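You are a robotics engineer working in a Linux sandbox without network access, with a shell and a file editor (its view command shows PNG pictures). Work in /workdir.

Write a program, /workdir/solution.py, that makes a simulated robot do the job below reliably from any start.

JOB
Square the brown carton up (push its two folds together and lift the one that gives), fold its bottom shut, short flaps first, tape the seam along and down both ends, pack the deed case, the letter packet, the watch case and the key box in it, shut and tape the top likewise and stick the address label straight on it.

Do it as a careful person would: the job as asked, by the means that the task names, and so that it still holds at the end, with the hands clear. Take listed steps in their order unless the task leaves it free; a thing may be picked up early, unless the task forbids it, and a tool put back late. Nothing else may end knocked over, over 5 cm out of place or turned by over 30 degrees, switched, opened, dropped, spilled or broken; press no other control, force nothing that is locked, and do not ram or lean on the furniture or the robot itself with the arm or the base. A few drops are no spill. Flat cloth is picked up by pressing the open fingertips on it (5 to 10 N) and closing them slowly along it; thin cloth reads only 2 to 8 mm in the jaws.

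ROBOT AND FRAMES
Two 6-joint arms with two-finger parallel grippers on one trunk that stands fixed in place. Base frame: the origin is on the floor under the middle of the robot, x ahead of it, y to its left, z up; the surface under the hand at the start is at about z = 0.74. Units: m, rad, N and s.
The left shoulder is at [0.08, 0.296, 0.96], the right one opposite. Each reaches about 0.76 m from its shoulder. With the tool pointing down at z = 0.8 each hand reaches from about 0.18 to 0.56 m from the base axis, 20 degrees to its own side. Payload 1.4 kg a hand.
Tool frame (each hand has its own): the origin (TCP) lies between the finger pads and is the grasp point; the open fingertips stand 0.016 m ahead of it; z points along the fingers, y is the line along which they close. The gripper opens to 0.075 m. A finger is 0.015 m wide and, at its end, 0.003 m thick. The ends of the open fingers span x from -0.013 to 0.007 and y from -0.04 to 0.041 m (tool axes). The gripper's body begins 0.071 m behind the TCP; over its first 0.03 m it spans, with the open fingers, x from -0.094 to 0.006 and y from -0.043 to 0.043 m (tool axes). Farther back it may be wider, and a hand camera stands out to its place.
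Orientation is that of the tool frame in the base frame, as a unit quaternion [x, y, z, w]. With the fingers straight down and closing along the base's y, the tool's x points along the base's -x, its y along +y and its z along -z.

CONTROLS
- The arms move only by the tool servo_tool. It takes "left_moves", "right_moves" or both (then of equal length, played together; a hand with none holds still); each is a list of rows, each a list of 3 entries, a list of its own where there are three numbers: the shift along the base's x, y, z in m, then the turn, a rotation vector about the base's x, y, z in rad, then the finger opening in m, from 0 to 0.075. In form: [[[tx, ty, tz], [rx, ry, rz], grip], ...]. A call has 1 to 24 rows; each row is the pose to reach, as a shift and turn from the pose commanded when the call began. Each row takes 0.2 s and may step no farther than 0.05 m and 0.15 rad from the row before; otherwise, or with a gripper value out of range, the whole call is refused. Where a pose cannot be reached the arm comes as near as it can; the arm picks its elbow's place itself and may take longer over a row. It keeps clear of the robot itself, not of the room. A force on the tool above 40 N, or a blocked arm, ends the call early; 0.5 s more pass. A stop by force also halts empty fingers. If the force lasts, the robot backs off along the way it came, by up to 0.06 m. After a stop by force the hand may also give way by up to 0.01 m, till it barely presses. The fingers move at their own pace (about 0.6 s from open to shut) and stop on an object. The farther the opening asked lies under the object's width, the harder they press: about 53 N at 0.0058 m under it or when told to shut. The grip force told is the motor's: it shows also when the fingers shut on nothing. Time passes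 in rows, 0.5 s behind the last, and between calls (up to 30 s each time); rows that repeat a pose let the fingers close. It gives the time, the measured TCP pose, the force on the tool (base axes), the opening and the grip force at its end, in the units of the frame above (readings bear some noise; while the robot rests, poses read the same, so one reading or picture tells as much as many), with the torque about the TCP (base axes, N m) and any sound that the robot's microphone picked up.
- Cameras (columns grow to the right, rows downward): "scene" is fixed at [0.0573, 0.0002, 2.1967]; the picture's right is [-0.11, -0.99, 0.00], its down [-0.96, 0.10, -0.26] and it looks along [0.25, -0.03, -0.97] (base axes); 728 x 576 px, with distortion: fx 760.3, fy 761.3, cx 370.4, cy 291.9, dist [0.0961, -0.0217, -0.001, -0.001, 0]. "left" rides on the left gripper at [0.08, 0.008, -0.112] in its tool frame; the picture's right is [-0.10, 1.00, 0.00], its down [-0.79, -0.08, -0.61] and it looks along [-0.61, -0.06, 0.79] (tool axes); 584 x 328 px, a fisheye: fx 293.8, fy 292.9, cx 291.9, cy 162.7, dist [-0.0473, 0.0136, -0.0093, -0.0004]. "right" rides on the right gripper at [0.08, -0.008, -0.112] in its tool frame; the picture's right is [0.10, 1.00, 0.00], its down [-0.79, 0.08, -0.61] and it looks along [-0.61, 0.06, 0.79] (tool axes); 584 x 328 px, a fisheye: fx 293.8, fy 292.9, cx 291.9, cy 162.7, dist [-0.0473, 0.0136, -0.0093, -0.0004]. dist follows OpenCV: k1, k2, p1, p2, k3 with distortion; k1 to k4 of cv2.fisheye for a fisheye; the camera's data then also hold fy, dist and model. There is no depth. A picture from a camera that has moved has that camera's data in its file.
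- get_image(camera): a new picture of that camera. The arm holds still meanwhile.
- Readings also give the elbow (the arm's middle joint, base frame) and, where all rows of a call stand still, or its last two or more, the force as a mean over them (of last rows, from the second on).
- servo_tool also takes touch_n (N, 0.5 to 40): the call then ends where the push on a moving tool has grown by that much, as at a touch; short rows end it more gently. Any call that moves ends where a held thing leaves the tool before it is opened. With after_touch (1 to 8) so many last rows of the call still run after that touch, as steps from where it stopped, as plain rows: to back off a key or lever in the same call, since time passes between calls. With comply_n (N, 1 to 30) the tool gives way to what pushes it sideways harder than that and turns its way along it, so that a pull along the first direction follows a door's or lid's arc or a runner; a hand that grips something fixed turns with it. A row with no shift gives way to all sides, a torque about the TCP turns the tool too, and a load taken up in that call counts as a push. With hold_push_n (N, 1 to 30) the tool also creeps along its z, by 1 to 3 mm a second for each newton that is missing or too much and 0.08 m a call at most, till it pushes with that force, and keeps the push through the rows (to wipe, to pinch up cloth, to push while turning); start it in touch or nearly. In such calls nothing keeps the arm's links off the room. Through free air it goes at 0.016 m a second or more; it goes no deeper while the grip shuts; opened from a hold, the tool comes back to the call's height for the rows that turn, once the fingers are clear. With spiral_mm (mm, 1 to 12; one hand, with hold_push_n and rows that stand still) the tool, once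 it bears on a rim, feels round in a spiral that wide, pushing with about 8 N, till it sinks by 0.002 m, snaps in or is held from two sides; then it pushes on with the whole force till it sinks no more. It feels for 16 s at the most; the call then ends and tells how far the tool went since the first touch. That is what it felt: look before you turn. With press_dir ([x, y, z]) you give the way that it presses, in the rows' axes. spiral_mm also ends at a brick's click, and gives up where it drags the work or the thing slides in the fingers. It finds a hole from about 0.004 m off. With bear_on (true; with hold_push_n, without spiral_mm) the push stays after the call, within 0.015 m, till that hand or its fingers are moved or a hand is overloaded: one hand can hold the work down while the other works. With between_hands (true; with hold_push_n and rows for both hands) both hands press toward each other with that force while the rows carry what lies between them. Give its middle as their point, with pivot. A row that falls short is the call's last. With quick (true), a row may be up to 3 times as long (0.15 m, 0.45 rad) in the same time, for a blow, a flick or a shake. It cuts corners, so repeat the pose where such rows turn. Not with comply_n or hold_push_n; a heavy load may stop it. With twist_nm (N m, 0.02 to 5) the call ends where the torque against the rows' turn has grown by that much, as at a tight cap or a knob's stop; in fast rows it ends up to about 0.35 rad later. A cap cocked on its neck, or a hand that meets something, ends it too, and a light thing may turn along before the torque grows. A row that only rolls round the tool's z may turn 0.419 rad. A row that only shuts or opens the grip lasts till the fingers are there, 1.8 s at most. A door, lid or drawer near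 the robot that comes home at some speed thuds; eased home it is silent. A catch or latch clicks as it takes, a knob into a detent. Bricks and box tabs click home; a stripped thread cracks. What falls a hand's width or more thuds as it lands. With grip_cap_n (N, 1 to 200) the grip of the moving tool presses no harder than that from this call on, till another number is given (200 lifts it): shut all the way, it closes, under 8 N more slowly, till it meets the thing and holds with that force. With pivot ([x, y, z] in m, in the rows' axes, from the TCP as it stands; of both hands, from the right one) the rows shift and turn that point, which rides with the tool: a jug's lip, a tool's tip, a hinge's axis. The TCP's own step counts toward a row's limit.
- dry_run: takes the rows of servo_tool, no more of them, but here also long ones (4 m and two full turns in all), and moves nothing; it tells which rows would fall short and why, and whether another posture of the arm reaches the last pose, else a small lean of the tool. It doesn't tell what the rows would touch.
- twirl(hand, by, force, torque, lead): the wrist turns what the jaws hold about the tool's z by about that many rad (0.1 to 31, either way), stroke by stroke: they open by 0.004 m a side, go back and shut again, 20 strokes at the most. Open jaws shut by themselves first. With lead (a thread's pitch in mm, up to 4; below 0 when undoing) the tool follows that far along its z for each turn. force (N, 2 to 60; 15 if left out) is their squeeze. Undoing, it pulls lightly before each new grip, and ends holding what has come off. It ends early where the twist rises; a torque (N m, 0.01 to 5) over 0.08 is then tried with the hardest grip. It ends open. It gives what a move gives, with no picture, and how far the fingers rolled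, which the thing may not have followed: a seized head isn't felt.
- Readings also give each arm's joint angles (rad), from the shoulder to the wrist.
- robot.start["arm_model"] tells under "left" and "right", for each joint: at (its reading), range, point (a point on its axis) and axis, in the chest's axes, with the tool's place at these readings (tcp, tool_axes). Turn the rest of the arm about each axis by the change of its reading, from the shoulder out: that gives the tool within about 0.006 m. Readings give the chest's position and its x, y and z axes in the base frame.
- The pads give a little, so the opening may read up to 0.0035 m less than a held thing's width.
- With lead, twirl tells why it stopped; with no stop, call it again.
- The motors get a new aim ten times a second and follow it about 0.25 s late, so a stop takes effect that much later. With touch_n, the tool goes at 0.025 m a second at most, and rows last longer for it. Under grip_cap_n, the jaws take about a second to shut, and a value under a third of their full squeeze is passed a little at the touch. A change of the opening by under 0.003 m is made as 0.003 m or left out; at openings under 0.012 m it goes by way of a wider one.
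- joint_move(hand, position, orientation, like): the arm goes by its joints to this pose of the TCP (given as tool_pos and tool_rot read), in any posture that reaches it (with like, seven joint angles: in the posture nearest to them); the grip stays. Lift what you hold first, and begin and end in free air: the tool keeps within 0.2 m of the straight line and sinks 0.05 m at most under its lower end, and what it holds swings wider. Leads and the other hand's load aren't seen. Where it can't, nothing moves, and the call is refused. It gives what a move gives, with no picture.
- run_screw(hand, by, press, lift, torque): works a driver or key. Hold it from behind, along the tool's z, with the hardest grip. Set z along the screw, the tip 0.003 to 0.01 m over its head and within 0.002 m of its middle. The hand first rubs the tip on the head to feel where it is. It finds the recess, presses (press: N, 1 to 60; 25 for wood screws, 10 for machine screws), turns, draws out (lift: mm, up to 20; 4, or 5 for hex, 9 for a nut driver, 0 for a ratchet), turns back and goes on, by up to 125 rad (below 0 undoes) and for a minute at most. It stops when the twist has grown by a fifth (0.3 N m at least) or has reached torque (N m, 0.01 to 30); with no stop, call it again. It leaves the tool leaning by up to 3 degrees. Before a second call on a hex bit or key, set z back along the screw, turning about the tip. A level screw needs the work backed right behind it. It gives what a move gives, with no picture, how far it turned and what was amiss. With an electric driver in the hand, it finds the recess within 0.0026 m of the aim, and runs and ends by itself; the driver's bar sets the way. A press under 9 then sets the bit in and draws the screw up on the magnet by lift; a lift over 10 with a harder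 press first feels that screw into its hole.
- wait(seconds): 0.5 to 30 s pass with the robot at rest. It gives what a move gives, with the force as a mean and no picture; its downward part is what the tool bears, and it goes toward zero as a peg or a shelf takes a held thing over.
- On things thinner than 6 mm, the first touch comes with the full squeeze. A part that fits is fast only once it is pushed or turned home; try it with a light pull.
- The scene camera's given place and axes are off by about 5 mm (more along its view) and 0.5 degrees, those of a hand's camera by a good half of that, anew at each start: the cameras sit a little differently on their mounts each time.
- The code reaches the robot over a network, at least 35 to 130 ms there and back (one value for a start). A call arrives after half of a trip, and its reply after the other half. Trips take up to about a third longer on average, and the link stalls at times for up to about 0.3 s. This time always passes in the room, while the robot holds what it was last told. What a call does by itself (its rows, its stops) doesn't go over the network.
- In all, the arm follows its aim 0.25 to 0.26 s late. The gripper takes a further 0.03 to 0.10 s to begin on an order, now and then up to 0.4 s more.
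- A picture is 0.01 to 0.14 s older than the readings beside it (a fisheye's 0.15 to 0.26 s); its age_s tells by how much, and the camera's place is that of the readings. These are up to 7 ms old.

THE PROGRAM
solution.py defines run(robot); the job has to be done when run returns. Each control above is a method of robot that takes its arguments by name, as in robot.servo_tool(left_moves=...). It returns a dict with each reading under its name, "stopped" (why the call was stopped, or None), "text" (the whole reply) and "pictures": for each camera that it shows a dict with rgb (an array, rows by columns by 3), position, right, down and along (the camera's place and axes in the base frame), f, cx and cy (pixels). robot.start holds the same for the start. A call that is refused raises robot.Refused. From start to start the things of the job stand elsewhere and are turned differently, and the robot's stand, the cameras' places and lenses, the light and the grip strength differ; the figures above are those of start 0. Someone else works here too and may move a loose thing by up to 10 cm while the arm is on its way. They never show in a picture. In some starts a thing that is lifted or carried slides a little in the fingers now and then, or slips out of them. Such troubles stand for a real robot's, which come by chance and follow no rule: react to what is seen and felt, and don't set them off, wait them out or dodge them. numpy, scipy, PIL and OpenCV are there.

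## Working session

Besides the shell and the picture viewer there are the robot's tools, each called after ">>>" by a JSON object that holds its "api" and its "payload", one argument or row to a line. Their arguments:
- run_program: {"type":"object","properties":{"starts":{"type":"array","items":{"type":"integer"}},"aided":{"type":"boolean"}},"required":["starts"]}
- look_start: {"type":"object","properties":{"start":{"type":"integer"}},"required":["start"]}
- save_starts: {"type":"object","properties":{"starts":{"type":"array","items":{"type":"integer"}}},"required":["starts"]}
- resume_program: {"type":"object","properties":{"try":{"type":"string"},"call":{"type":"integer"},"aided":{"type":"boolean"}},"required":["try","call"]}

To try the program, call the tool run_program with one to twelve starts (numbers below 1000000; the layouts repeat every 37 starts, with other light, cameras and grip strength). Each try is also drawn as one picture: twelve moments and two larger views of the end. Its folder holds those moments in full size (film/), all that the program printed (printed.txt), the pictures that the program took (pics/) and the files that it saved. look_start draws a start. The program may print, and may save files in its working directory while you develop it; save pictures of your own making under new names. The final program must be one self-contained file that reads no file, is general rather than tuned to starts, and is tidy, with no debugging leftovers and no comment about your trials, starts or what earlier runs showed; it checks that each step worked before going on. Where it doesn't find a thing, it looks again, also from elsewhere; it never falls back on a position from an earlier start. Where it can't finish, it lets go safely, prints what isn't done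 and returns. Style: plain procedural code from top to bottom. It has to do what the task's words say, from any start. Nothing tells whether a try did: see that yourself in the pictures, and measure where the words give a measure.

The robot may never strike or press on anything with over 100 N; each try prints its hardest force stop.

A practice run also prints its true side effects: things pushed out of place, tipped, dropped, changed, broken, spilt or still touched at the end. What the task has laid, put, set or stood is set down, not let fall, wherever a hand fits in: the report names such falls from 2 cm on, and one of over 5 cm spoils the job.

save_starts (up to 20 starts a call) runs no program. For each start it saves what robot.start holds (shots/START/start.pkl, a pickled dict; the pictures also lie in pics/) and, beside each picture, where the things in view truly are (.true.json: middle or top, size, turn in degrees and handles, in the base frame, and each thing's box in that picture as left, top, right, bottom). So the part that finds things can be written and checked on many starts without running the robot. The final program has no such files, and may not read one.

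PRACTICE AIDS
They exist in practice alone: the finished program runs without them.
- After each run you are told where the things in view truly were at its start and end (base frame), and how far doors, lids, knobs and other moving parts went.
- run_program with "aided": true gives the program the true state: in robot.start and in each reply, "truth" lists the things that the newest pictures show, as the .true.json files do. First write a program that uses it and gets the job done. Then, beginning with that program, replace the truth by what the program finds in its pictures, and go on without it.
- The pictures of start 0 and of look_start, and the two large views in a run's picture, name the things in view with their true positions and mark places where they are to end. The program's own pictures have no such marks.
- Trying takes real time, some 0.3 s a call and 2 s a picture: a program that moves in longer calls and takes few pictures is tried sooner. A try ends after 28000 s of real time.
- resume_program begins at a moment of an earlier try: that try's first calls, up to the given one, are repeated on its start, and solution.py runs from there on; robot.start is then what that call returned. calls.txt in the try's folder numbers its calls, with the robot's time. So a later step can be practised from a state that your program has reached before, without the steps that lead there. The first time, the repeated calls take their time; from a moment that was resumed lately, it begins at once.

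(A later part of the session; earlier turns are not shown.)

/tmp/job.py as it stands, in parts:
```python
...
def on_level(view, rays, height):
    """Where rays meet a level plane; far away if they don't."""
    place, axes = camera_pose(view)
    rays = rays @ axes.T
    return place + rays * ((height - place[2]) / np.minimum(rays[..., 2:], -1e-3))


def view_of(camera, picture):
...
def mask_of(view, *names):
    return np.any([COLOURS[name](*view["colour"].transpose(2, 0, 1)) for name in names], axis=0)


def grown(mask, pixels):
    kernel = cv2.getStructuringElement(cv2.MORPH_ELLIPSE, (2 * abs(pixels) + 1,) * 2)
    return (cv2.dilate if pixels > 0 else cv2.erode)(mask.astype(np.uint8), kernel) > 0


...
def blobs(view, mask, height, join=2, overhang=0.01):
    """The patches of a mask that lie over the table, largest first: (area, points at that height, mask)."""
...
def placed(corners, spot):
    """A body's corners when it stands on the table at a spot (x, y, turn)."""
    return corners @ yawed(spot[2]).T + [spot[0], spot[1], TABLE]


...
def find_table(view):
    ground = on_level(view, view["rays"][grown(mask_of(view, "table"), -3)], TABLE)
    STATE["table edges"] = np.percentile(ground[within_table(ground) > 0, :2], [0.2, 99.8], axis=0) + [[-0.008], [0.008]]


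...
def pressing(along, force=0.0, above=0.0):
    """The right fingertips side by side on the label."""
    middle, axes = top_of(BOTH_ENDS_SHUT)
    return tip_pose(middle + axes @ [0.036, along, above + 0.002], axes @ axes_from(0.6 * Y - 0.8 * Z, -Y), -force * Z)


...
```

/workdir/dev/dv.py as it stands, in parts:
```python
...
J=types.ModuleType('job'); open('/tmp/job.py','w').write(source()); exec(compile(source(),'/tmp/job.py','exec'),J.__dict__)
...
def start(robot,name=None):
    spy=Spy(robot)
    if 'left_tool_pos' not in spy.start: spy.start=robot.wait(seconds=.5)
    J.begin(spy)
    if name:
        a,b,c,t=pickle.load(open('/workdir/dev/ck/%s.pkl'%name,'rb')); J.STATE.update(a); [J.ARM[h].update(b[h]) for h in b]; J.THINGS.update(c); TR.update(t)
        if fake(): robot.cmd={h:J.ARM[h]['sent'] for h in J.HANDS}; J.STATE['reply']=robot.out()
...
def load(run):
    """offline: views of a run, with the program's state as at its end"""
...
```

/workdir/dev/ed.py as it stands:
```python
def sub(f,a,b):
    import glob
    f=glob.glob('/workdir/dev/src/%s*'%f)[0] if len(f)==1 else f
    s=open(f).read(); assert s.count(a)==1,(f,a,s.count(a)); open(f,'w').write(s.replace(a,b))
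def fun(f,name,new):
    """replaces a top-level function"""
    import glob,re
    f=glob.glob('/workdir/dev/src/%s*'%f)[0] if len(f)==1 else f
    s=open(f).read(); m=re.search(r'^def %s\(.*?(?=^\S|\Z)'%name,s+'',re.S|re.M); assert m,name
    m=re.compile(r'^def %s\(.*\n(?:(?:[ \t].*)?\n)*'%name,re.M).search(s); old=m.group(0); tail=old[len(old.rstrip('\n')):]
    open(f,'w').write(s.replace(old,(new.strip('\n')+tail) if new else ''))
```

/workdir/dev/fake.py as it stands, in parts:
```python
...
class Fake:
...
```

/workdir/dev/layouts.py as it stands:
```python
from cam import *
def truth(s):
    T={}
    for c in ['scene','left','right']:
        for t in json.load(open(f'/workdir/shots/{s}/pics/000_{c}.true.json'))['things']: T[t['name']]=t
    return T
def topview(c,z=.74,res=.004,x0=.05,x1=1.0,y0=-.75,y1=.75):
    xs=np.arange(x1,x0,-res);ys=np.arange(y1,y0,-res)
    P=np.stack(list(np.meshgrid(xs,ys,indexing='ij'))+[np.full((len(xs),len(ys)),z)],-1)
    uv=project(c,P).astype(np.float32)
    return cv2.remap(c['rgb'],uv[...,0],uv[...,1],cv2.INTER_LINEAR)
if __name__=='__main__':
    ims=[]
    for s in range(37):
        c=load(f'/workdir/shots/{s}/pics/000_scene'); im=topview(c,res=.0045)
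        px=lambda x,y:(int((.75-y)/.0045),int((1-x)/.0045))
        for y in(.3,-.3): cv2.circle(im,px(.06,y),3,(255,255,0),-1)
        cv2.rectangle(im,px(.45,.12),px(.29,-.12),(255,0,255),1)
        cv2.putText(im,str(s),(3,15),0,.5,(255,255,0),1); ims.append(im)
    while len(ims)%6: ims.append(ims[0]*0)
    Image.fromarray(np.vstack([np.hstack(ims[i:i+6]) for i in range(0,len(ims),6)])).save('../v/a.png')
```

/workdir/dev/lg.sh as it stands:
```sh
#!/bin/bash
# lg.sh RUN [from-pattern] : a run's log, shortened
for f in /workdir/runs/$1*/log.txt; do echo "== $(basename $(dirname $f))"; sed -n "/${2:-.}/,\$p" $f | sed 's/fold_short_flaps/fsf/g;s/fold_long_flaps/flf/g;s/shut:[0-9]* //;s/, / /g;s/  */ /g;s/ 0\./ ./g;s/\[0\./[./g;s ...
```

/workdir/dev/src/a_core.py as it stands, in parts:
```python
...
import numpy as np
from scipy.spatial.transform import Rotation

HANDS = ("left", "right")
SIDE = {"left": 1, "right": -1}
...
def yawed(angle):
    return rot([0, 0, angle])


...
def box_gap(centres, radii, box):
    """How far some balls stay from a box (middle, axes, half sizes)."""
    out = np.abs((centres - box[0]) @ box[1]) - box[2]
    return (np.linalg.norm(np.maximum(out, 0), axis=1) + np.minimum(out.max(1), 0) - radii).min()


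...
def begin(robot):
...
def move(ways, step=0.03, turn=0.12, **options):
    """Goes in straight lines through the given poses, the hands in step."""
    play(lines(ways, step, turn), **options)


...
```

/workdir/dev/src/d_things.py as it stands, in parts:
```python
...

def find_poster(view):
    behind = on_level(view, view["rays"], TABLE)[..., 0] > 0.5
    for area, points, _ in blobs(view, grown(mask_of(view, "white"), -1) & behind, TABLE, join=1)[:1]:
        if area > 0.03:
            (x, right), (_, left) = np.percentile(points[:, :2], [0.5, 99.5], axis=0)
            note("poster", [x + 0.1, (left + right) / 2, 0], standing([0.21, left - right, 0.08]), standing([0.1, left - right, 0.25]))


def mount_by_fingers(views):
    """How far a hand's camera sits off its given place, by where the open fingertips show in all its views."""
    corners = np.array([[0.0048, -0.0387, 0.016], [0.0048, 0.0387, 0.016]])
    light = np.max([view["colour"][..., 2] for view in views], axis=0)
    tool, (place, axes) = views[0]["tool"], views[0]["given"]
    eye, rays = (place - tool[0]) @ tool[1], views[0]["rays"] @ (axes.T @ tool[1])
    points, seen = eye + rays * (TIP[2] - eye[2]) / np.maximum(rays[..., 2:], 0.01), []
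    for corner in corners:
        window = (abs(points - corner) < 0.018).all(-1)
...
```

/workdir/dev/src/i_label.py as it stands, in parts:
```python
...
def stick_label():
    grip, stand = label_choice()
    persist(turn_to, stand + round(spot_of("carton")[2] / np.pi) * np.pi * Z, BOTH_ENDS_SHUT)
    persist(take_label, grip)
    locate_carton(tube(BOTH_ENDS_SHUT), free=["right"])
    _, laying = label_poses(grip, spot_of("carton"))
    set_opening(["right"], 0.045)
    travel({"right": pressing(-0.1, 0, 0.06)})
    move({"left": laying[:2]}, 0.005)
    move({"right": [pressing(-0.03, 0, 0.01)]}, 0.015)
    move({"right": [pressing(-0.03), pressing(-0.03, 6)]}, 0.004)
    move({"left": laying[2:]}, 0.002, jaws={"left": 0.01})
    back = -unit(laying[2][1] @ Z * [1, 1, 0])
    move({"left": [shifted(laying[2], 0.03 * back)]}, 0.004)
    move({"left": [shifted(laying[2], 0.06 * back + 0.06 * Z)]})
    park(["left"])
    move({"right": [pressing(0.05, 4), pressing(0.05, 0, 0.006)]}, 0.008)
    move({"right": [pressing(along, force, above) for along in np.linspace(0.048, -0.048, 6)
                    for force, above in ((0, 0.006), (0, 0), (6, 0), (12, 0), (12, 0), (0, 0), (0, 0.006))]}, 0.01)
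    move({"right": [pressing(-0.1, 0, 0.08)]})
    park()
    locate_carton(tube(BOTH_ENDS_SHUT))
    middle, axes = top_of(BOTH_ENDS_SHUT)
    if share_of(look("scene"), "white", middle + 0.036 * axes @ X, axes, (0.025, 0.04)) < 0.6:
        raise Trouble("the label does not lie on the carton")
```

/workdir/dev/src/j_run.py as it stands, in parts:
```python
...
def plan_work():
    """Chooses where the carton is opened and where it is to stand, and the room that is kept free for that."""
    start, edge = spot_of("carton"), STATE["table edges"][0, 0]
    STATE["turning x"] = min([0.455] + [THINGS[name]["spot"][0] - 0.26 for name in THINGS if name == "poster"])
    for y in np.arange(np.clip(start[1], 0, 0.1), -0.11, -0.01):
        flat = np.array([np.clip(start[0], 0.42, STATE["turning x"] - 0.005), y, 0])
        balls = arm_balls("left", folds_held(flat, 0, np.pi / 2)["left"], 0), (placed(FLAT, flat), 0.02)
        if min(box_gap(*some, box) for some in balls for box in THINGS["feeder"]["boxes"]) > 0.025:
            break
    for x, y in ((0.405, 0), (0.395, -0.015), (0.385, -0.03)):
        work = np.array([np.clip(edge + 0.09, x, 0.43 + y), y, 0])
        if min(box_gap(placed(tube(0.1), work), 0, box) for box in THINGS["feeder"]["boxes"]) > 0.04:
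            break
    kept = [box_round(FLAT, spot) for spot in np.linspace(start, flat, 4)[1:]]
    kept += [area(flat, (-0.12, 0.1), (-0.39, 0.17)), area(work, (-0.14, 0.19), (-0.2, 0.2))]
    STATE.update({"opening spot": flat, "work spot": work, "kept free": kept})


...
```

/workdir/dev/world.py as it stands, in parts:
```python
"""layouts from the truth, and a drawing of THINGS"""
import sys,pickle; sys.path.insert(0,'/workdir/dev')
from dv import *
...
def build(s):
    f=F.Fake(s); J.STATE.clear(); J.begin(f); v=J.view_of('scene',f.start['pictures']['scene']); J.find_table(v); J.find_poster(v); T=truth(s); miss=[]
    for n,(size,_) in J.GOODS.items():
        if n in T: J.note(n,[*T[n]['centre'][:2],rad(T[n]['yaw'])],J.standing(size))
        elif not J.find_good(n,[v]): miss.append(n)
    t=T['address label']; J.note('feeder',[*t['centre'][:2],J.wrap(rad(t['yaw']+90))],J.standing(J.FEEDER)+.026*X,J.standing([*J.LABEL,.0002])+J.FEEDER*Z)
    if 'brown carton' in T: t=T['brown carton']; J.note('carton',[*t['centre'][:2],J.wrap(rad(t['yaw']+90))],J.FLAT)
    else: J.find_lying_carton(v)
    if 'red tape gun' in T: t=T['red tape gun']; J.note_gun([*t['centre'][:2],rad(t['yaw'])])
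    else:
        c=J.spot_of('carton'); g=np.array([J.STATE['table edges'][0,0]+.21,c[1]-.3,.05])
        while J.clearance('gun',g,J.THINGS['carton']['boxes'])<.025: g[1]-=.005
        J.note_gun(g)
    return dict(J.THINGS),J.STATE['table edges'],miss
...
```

>>> {"api": "resume_program", "payload": {
  "try": "100_start36",
  "call": 413,
  "aided": true
}}

```text
start 36: the program ran to its end; ended at 1072 s after 243 calls; force stops 0; side effects: none; picture: runs/102_start36/film.png
truly, at the start (base frame, m): deed case middle [0.474, -0.37, 0.758], turned -39.0 degrees; brown carton inside top [0.39, 0.174, 0.823], turned -100.0 degrees; letter packet middle [0.293, 0.429, 0.752], turned -104.0 degrees; watch case middle [0.303, 0.592, 0.756], turned 78.0 degrees; key box middle [0.4, 0.414, 0.753], turned -67.0 degrees; address label middle [0.579, 0.429, 0.815], turned -61.0 degrees; brown carton back bottom flap middle [0.315, 0.026, 0.751], turned to 0.0 degrees (shut 90.0, open 0.0); brown carton right bottom flap middle [0.312, -0.015, 0.745], turned to -0.0 degrees (shut 90.0, open 0.0); brown carton back wall middle [0.405, 0.009, 0.751], turned to 178.0 degrees (shut 90.0, open 0.0); brown carton front bottom flap middle [0.344, 0.183, 0.742], turned to 0.0 degrees (shut 90.0, open 0.0); brown carton left bottom flap middle [0.355, 0.222, 0.748], turned to 0.0 degrees (shut 90.0, open 0.0); brown carton back top flap middle [0.495, -0.007, 0.751], turned to 0.0 degrees (shut 90.0, open 0.0); brown carton left wall middle [0.441, 0.206, 0.748], turned to 2.0 degrees (shut 90.0, open 0.0); brown carton front top flap middle [0.524, 0.15, 0.742], turned to 0.0 degrees (shut 90.0, open 0.0); brown carton left top flap middle [0.527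, 0.19, 0.748], turned to 0.0 degrees (shut 90.0, open 0.0); red tape gun middle [0.508, -0.207, 0.769], turned -5.0 degrees
truly, at the end (base frame, m): brown carton middle [0.483, 0.078, 0.792], turned -90.0 degrees; address label middle [0.443, 0.08, 0.845], turned -178.0 degrees
truly, parts that move: brown carton back bottom flap turns from 90 (shut) to 0 (open) degrees: 0 at the start, 0 to 90.2 on the way, 90 at the end; brown carton right bottom flap turns from 90 (shut) to 0 (open) degrees: -0 at the start, -0 to 89.9 on the way, 89.7 at the end; brown carton back wall turns from 90 (shut) to 0 (open) degrees: 178 at the start, 92.4 to 178 on the way, 92.4 at the end; brown carton front bottom flap turns from 90 (shut) to 0 (open) degrees: 0 at the start, 0 to 90.2 on the way, 90 at the end; brown carton left bottom flap turns from 90 (shut) to 0 (open) degrees: 0 at the start, 0 to 89.9 on the way, 89.7 at the end; brown carton back top flap turns from 90 (shut) to 0 (open) degrees: 0 at the start, -1.1 to 90.3 on the way, 90.2 at the end; brown carton left wall turns from 90 (shut) to 0 (open) degrees: 2 at the start, 2 to 87.6 on the way, 87.6 at the end; brown carton front top flap turns from 90 (shut) to 0 (open) degrees: 0 at the start, 0 to 90.3 on the way, 90.3 at the end
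  !! t963 <lambda> the feeder is gone take_label:1756 expect:889
# END t1072
```

```bash
cd /workdir && dev/lg.sh 102 fold_long_flaps 200 | sed 's/ [lrfb]b 90//g' | tail -72
```

```text
== 102_start36
 > flf:1282 r[-1 1 -1] w0.003 t728 [-.6 -.1 -.2] [-.9 -2.3 1.1] a [87.6] l[.401 -.118 .792] r[.399 .126 .792] lt 100 rt 89 bt 69
 > flf:1283 set_opening:294 l[1 1 3] w0.000 t729 [-.2 .4 .5] [.2 -2.3 .9] a [87.6] l[.401 -.118 .792] r[.399 .126 .792] lt 100 rt 89 bt 69
 > flf:1284 travel:375 l[4 3 2] w0.000 t733 [-.5 .1 .1] [-.2 -.8 .9] a [87.6] l[.401 -.118 .792] b[.482 .008 .792] lt 100 rt 89 bt 70
 > flf:1285 l[0 1 0] w0.000 t735 [-1.8 .5 .4] [-.3 -1.2 -.6] a [87.6] l[.401 -.118 .792] b[.482 .008 .792] lt 100 rt 89 ft 3 bt 70
 > flf:1287 push_flap:1241 l[4 0 2] w0.013 r[-2 1 -2] w0.003 t736 [-6.6 2.7 3.6] [5.1 1.3 1.0] a [87.6] l[.401 -.118 .792] r[.401 .126 .792] lt 100 rt 89 ft 16 bt 70
 > flf:1287 push_flap:1241 l[2 1 3] w0.024 r[-2 2 -2] w0.003 t738 [-5.7 2.0 5.2] [2.8 -2.7 1.2] a [87.6] l[.402 -.118 .792] r[.403 .126 .792] lt 100 rt 89 ft 28 bt 70
 flap left 6.0 N
 > flf:1288 r[-3 0 -2] w0.003 t740 [-4.8 1.9 3.9] [4.3 -.6 .1] a [87.6] l[.401 -.119 .792] r[.404 .125 .792] lt 100 rt 89 ft 28 bt 40
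 > flf:1289 push_flap:1241 l[2 1 1] w0.039 r[-1 -1 -2] w0.003 t741 [-3.0 1.4 5.1] [.6 -1.0 1.4] a [87.6] l[.401 -.119 .792] r[.406 .125 .792] lt 100 rt 89 ft 49 bt 40
 > flf:1289 push_flap:1241 l[1 1 0] w0.075 r[ 0 -2 -1] w0.003 t743 [.8 -.8 4.8] [-2.1 .4 1.2] a [87.6] l[.401 -.119 .792] r[.406 .125 .792] lt 100 rt 90 ft 90 bt 39
 flap left 6.0 N
 > flf:1293 r[0 0 1] w0.050 t746 [.5 -.2 6.0] [-1.8 .1 -.3] a [87.6] l[.401 -.119 .792] r[.406 .125 .792] lt 100 rt 90 ft 90 bt 34
 > flf:1294 r[1 0 0] w0.050 l[2 2 0] w0.075 t749 [.5 -1.3 4.2] [-.3 -.4 6.3] a [87.6] l[.401 -.119 .792] r[.406 .125 .792] lt 100 rt 90 ft 90 bt 89
 > flf:1296 l[ 1 1 -2] w0.075 r[-3 -1 -2] w0.050 t750 [.1 .3 -1.1] [1.0 .2 11.2] a [87.6] l[.401 -.119 .792] r[.406 .125 .792] lt 100 rt 90 ft 90 bt 90
 > flf:1298 l[1 0 0] w0.050 t752 [-1.0 .8 .3] [.7 -.1 10.2] a [87.6] l[.401 -.119 .792] r[.406 .125 .792] lt 100 rt 90 ft 90 bt 90
 > flf:1299 l[ 0 -2 4] w0.050 t754 [.3 -.8 9.8] [.2 1.2 10.6] a [87.6] l[.401 -.119 .792] r[.406 .125 .792] lt 100 rt 90 ft 90 bt 90
 > flf:1300 r[1 0 0] w0.050 l[-2 -3 3] w0.050 t757 [.4 .2 17.0] [-.7 .8 .0] a [87.6] l[.401 -.119 .792] r[.406 .125 .792] lt 100 rt 90 ft 90 bt 90
 carton t757 90 [ .409 .004 -.021] .97 [ .456 1.16 6.248 200. ] true ([.403 .0 .748] 89.0) lt 100 rt 90 ft 90 bt 90
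# tape2 t758
 find gun scene [ .298 -.436 .667] .99 err None
 find gun right [ .295 -.444 .674] 1.00 err (array([ 5. -1.]) 3)
 grip (array([ .18 -.032 -. ]) np.float64(0.9645697758496024) 1383)
 NOTE t808 heard: snap
 carton t821 90 [ .408 .004 -.021] .96 [ .456 .963 6.202 200. ] true ([.403 .0 .748] 89.0) lt 100
 share right tape 1.00
 share scene tape 1.00
 carton t829 90 [ .409 .004 -.018] .93 [ .523 .778 6.966 200. ] true ([.403 .0 .748] 89.0) lt 100 rt 90 ft 90 bt 90
 carton t834 90 [ .409 .004 -.02 ] .93 [ .524 .796 7.055 200. ] true ([.403 .0 .748] 89.0) lt 100 rt 90 ft 90 bt 90
 carton t843 90 [.455 .003 .774] .92 [ .8 .794 7.406 200. ] true None lt 100 rt 90 ft 90 bt 90
 carton t852 90 [.454 .003 .775] .96 [ .721 .731 6.387 200. ] true None lt 100 rt 90 ft 90 bt 90
 carton t862 90 [.456 .005 2.374] .94 [ .718 .733 8.844 200. ] true None lt 100 rt 90 ft 90 bt 90
 carton t873 90 [.457 .006 2.381] .93 [ .663 .742 8.754 200. ] true None lt 100 rt 90 ft 90 bt 90
 carton t882 90 [.406 .006 3.121] .95 [ .51 .966 6.701 200. ] true ([.401 .008 .748] -91.0) lt 100 rt 90 ft 90 bt 90
 carton t882 90 [.406 .006 3.121] .95 [ .51 .964 6.626 200. ] true ([.401 .008 .748] -91.0) lt 100 rt 90 ft 90 bt 90
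 carton t886 90 [.406 .007 3.118] .97 [ .462 .99 6.394 200. ] true ([.401 .008 .748] -91.0) lt 100 rt 90 ft 90 bt 90
 find gun scene [ .303 -.433 .722] 1.00 err None
 find gun right [ .3 -.441 .724] 1.00 err (array([ 5. -1.]) 3)
 grip (array([ .179 -.033 . ]) np.float64(0.9513081395348837) 1376)
 NOTE t935 heard: snap
 carton t947 90 [.406 .005 3.119] .98 [ .455 .97 6.252 200. ] true ([.401 .008 .748] -91.0) rt 90
 share right tape 1.00
 share scene tape 1.00
# label t956
 carton t956 90 [.406 .007 3.119] .97 [ .474 .925 6.379 200. ] true ([.401 .008 .748] -91.0) lt 100 rt 90 ft 90 bt 90
 find feeder scene [.582 .427 .506] 1.00 err (array([ 3. -2.]) 0)
 find feeder left None err False
 find feeder scene None err False
 !! t963 <lambda> the feeder is gone take_label:1756 expect:889
 find feeder scene None err False
 find feeder scene [.582 .427 .506] 1.00 err (array([ 3. -2.]) 0)
 find feeder left [.589 .432 .492] .70 err (array([10. 3.]) -1)
 carton t1002 90 [.405 .005 3.128] .91 [ .465 .643 5.791 200. ] true None lt 100 rt 90 ft 90 bt 90
 carton t1044 90 [.406 .076 3.142] .96 [ .605 .937 7.011 200. ] true None
 share scene white 1.00
# return_gun t1046
 carton t1046 90 [.406 .077 3.143] .92 [ .65 .904 7.488 200. ] true None
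 find gun scene [ .306 -.429 .766] .98 err (array([8. 7.]) 2)
 find gun right [ .3 -.444 .728] .73 err (array([ 2. -8.]) 0)
 find gun scene [ .525 -.207 -.089] .98 err (array([6. 3.]) 1)
# END t1072
```

View /workdir/runs/102_start36/film.png

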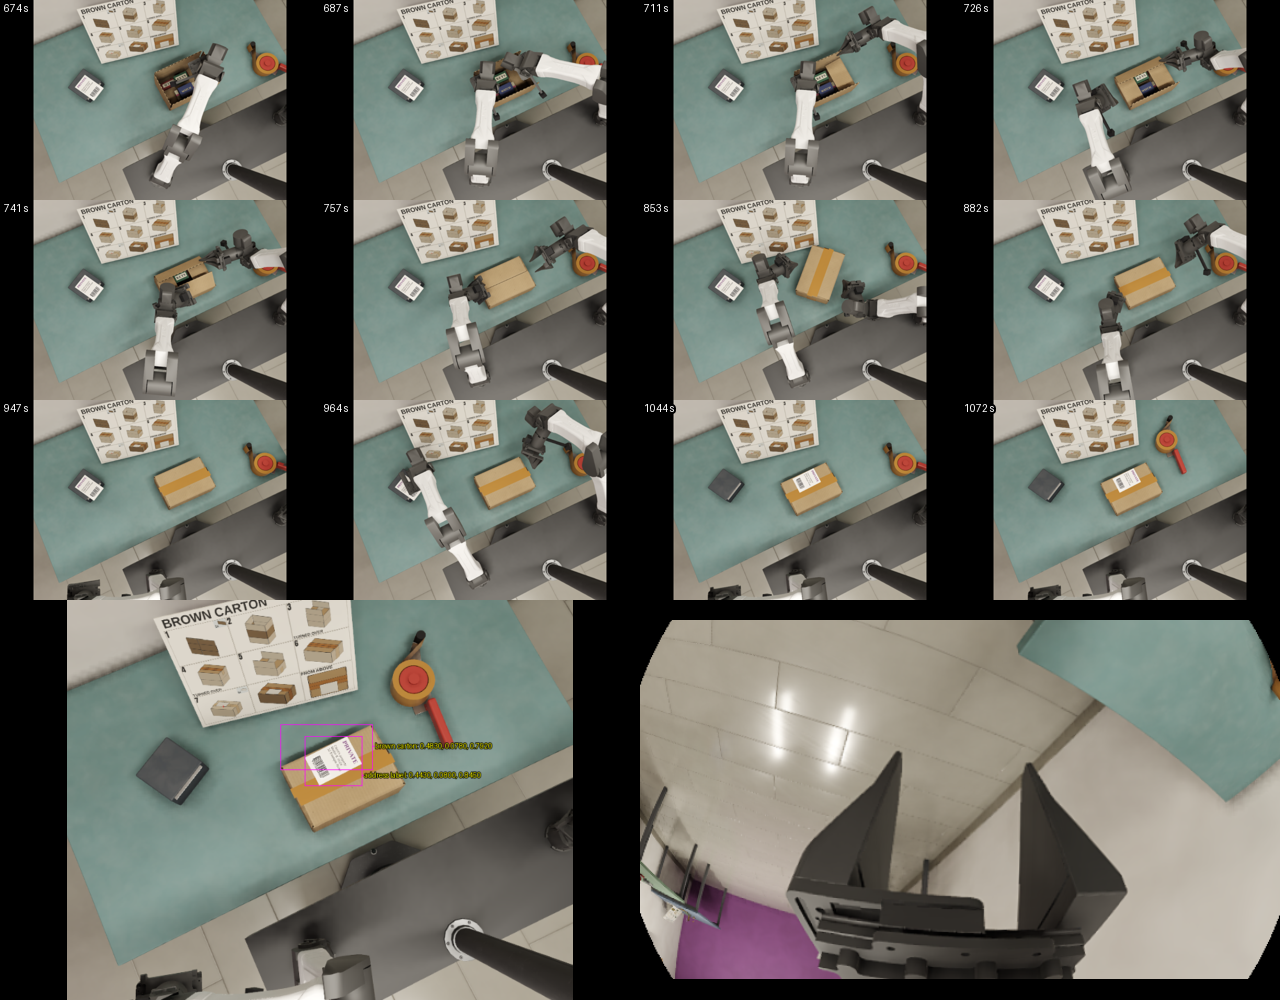

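```bash
cd /workdir && cat > /tmp/e.py <<'E'
import sys; sys.path.insert(0,'/workdir/dev')
from ed import *
sub('i','''    move({"right": [pressing(0.05, 4), pressing(0.05, 0, 0.006)]}, 0.008)
    move({"right": [pressing(along, force, above) for along in np.linspace(0.048, -0.048, 6)
''','''    move({"right": [pressing(along, force, above) for along in (-0.03, -0.01, 0.01, 0.03, 0.048, -0.048)
''')
E
python /tmp/e.py; cat > /tmp/t.py <<'E'
import sys; sys.path.insert(0,'/workdir/dev')
from world import *
for s in range(37):
    T=truth(s); t=T.get('leaflet'); W=pickle.load(open('/workdir/dev/worlds.pkl','rb'))[s]
    print(s,t and {k:v for k,v in t.items() if k not in('name','box')},W[0].get('poster',{}).get('spot'),[n for n in T if not n.startswith('brown') and n not in (*J.GOODS,'leaflet','address label','red tape gun','label feeder')])
E
python /tmp/t.py | cut -c1-200; python dev/world.py
```

```text
0 None [ 0.776 -0.002  0.   ] []
1 None [ 0.821 -0.119  0.   ] []
2 None [0.884 0.018 0.   ] []
3 None [ 0.863 -0.075  0.   ] []
4 None [ 0.86  -0.064  0.   ] []
5 None [0.767 0.001 0.   ] []
6 None [ 0.836 -0.133  0.   ] []
7 None [ 0.893 -0.046  0.   ] []
8 None [ 0.865 -0.094  0.   ] []
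9 None [ 0.865 -0.11   0.   ] []
10 None [0.729 0.188 0.   ] []
11 None [0.869 0.006 0.   ] []
12 None [ 0.812 -0.118  0.   ] []
13 None [ 0.764 -0.022  0.   ] []
14 None [0.821 0.011 0.   ] []
15 None [0.928 0.176 0.   ] []
16 None [ 0.755 -0.05   0.   ] []
17 None [ 0.747 -0.066  0.   ] []
18 None [0.923 0.017 0.   ] []
19 None [ 0.808 -0.006  0.   ] []
20 None [ 0.753 -0.062  0.   ] []
21 None [0.858 0.002 0.   ] []
22 None [0.726 0.076 0.   ] []
23 None [0.905 0.031 0.   ] []
24 None [ 0.847 -0.021  0.   ] []
25 None [ 0.885 -0.08   0.   ] []
26 None [ 0.704 -0.087  0.   ] []
27 None [0.915 0.097 0.   ] []
28 None [ 0.746 -0.012  0.   ] []
29 None [ 0.745 -0.005  0.   ] []
30 None [ 0.81  -0.046  0.   ] []
31 None [ 0.804 -0.169  0.   ] []
32 None [ 0.723 -0.168  0.   ] []
33 None [ 0.831 -0.067  0.   ] []
34 None [ 0.881 -0.024  0.   ] []
35 None [ 0.815 -0.136  0.   ] []
36 None [0.726 0.094 0.   ] []
```

View /workdir/v/a.png

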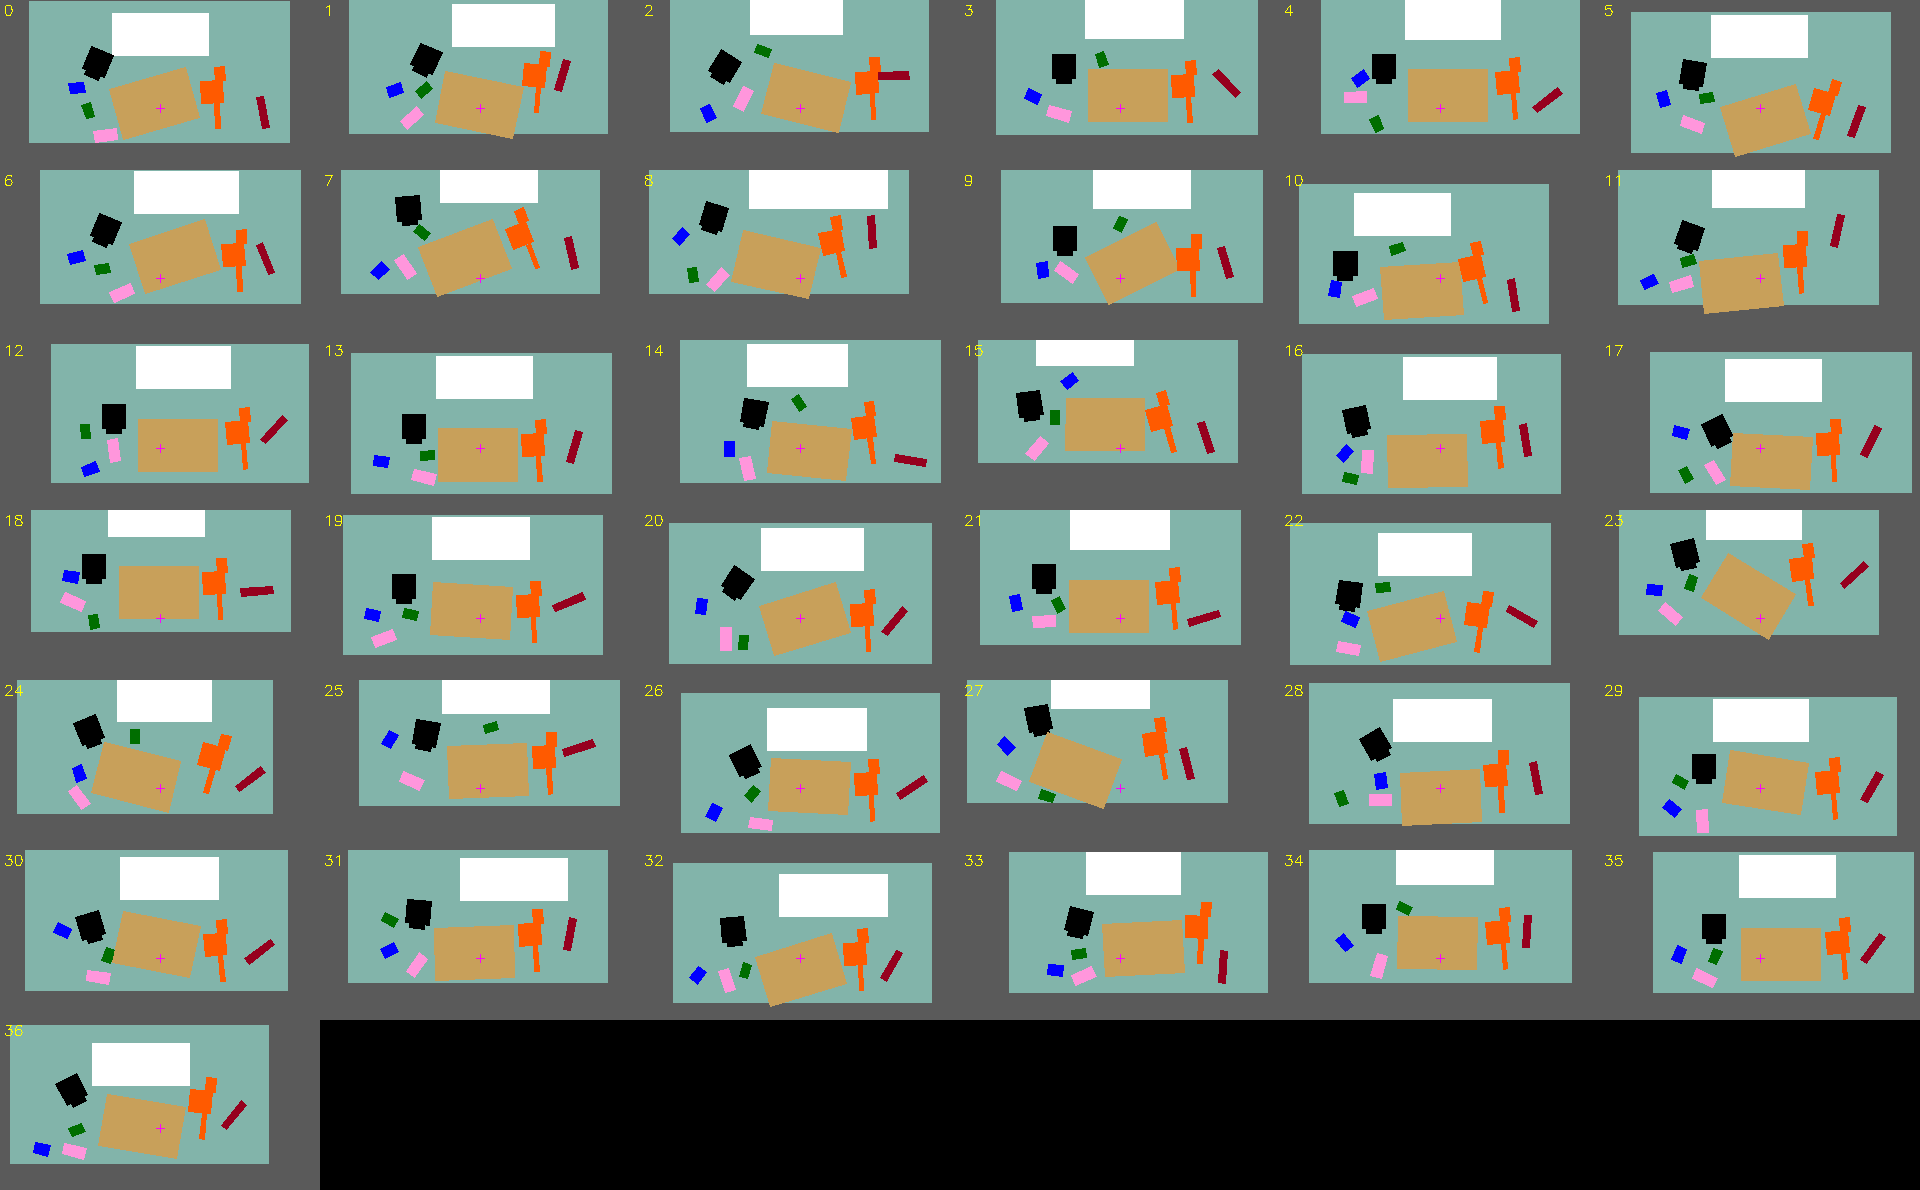

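```bash
cd /workdir && cat > /tmp/e.py <<'E'
import sys; sys.path.insert(0,'/workdir/dev')
from ed import *
fun('d','find_poster','''
def find_poster(view):
    """Notes the board with the instructions, which leans back from its foot."""
    behind = on_level(view, view["rays"], TABLE)[..., 0] > 0.5
    for area, points, _ in blobs(view, grown(mask_of(view, "white"), -1) & behind, TABLE, join=1)[:1]:
        if area > 0.03:
            ys = np.linspace(*np.percentile(points[:, 1], [0.5, 99.5]), 40)
            xs = np.array([points[abs(points[:, 1] - y) < 0.006, 0].min(initial=2) for y in ys])
            slope, x = siegelslopes(xs, ys)
            y = np.percentile(ys[abs(xs - x - slope * ys) < 0.008], [0, 100]).mean()
            foot = np.array([x + slope * y, y, -np.arctan(slope)])
            axes = yawed(foot[2]) @ rot(0.5 * Y)
            board = placed(0 * Z, foot) + axes @ [0.025, 0, 0.15], axes, np.array([0.03, 0.23, 0.17])
            THINGS["poster"] = {"spot": foot, "boxes": [board]}
            STATE["fit"] = np.ptp(ys[abs(xs - x - slope * ys) < 0.008])
''')
sub('a','from scipy.spatial.transform import Rotation\n','from scipy.spatial.transform import Rotation\nfrom scipy.stats import siegelslopes\n')
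sub('j','''    STATE["turning x"] = min([0.455] + [THINGS[name]["spot"][0] - 0.26 for name in THINGS if name == "poster"])
''','''    STATE["turning x"] = min([0.455] + [0.24 + box_gap(np.array([[0.4, 0, TABLE]]), 0, thing["boxes"][0])
                                        for name, thing in THINGS.items() if name == "poster"])
''')
E
python /tmp/e.py; cat > /tmp/t.py <<'E'
import sys; sys.path.insert(0,'/workdir/dev')
from world import *
for s in range(37):
    f=F.Fake(s); J.STATE.clear(); J.begin(f); v=J.view_of('scene',f.start['pictures']['scene']); J.find_table(v); J.find_poster(v); p=J.THINGS['poster']
    print(s,p['spot'],'%.2f'%J.STATE['fit'],end=' | ' if s%3<2 else '\n')
print(p['boxes'][0][0]-p['boxes'][0][1]@[.025,0,0])
E
python /tmp/t.py; python dev/world.py
```

```text
0 [ 0.682 -0.008  0.064] 0.42 | 1 [ 0.721 -0.074  0.021] 0.42 | 2 [0.788 0.029 0.033] 0.41
3 [ 0.763 -0.043  0.   ] 0.43 | 4 [ 0.759 -0.058  0.002] 0.42 | 5 [ 0.673  0.019 -0.059] 0.42
6 [ 0.742 -0.08  -0.058] 0.41 | 7 [ 0.795 -0.015 -0.032] 0.42 | 8 [ 0.781  0.047 -0.128] 0.41
9 [ 0.769 -0.079 -0.047] 0.43 | 10 [ 0.647  0.182 -0.136] 0.42 | 11 [ 0.769  0.03  -0.009] 0.41
12 [ 0.712 -0.099  0.004] 0.41 | 13 [ 0.664 -0.004  0.013] 0.42 | 14 [ 0.724 -0.034  0.034] 0.41
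15 [ 0.83   0.182 -0.024] 0.42 | 16 [ 0.659 -0.033  0.043] 0.43 | 17 [ 0.662 -0.048 -0.106] 0.42
18 [ 0.822 -0.002 -0.005] 0.42 | 19 [0.708 0.032 0.004] 0.41 | 20 [ 0.654 -0.017  0.014] 0.42
21 [0.758 0.04  0.004] 0.42 | 22 [0.639 0.076 0.106] 0.42 | 23 [ 0.809  0.031 -0.041] 0.43
24 [ 0.752  0.045 -0.062] 0.34 | 25 [ 0.788 -0.019  0.033] 0.41 | 26 [ 0.606 -0.099 -0.032] 0.42
27 [0.815 0.065 0.016] 0.43 | 28 [ 0.663 -0.044  0.128] 0.41 | 29 [ 0.646 -0.036  0.   ] 0.42
30 [ 0.713 -0.028  0.036] 0.43 | 31 [ 0.704 -0.108 -0.007] 0.41 | 32 [ 0.645 -0.098 -0.158] 0.40
33 [ 0.732 -0.043  0.016] 0.42 | 34 [ 0.781 -0.006  0.01 ] 0.42 | 35 [ 0.715 -0.117 -0.005] 0.42
36 [ 0.653  0.131 -0.19 ] 0.41 | [0.723 0.118 0.872]
```

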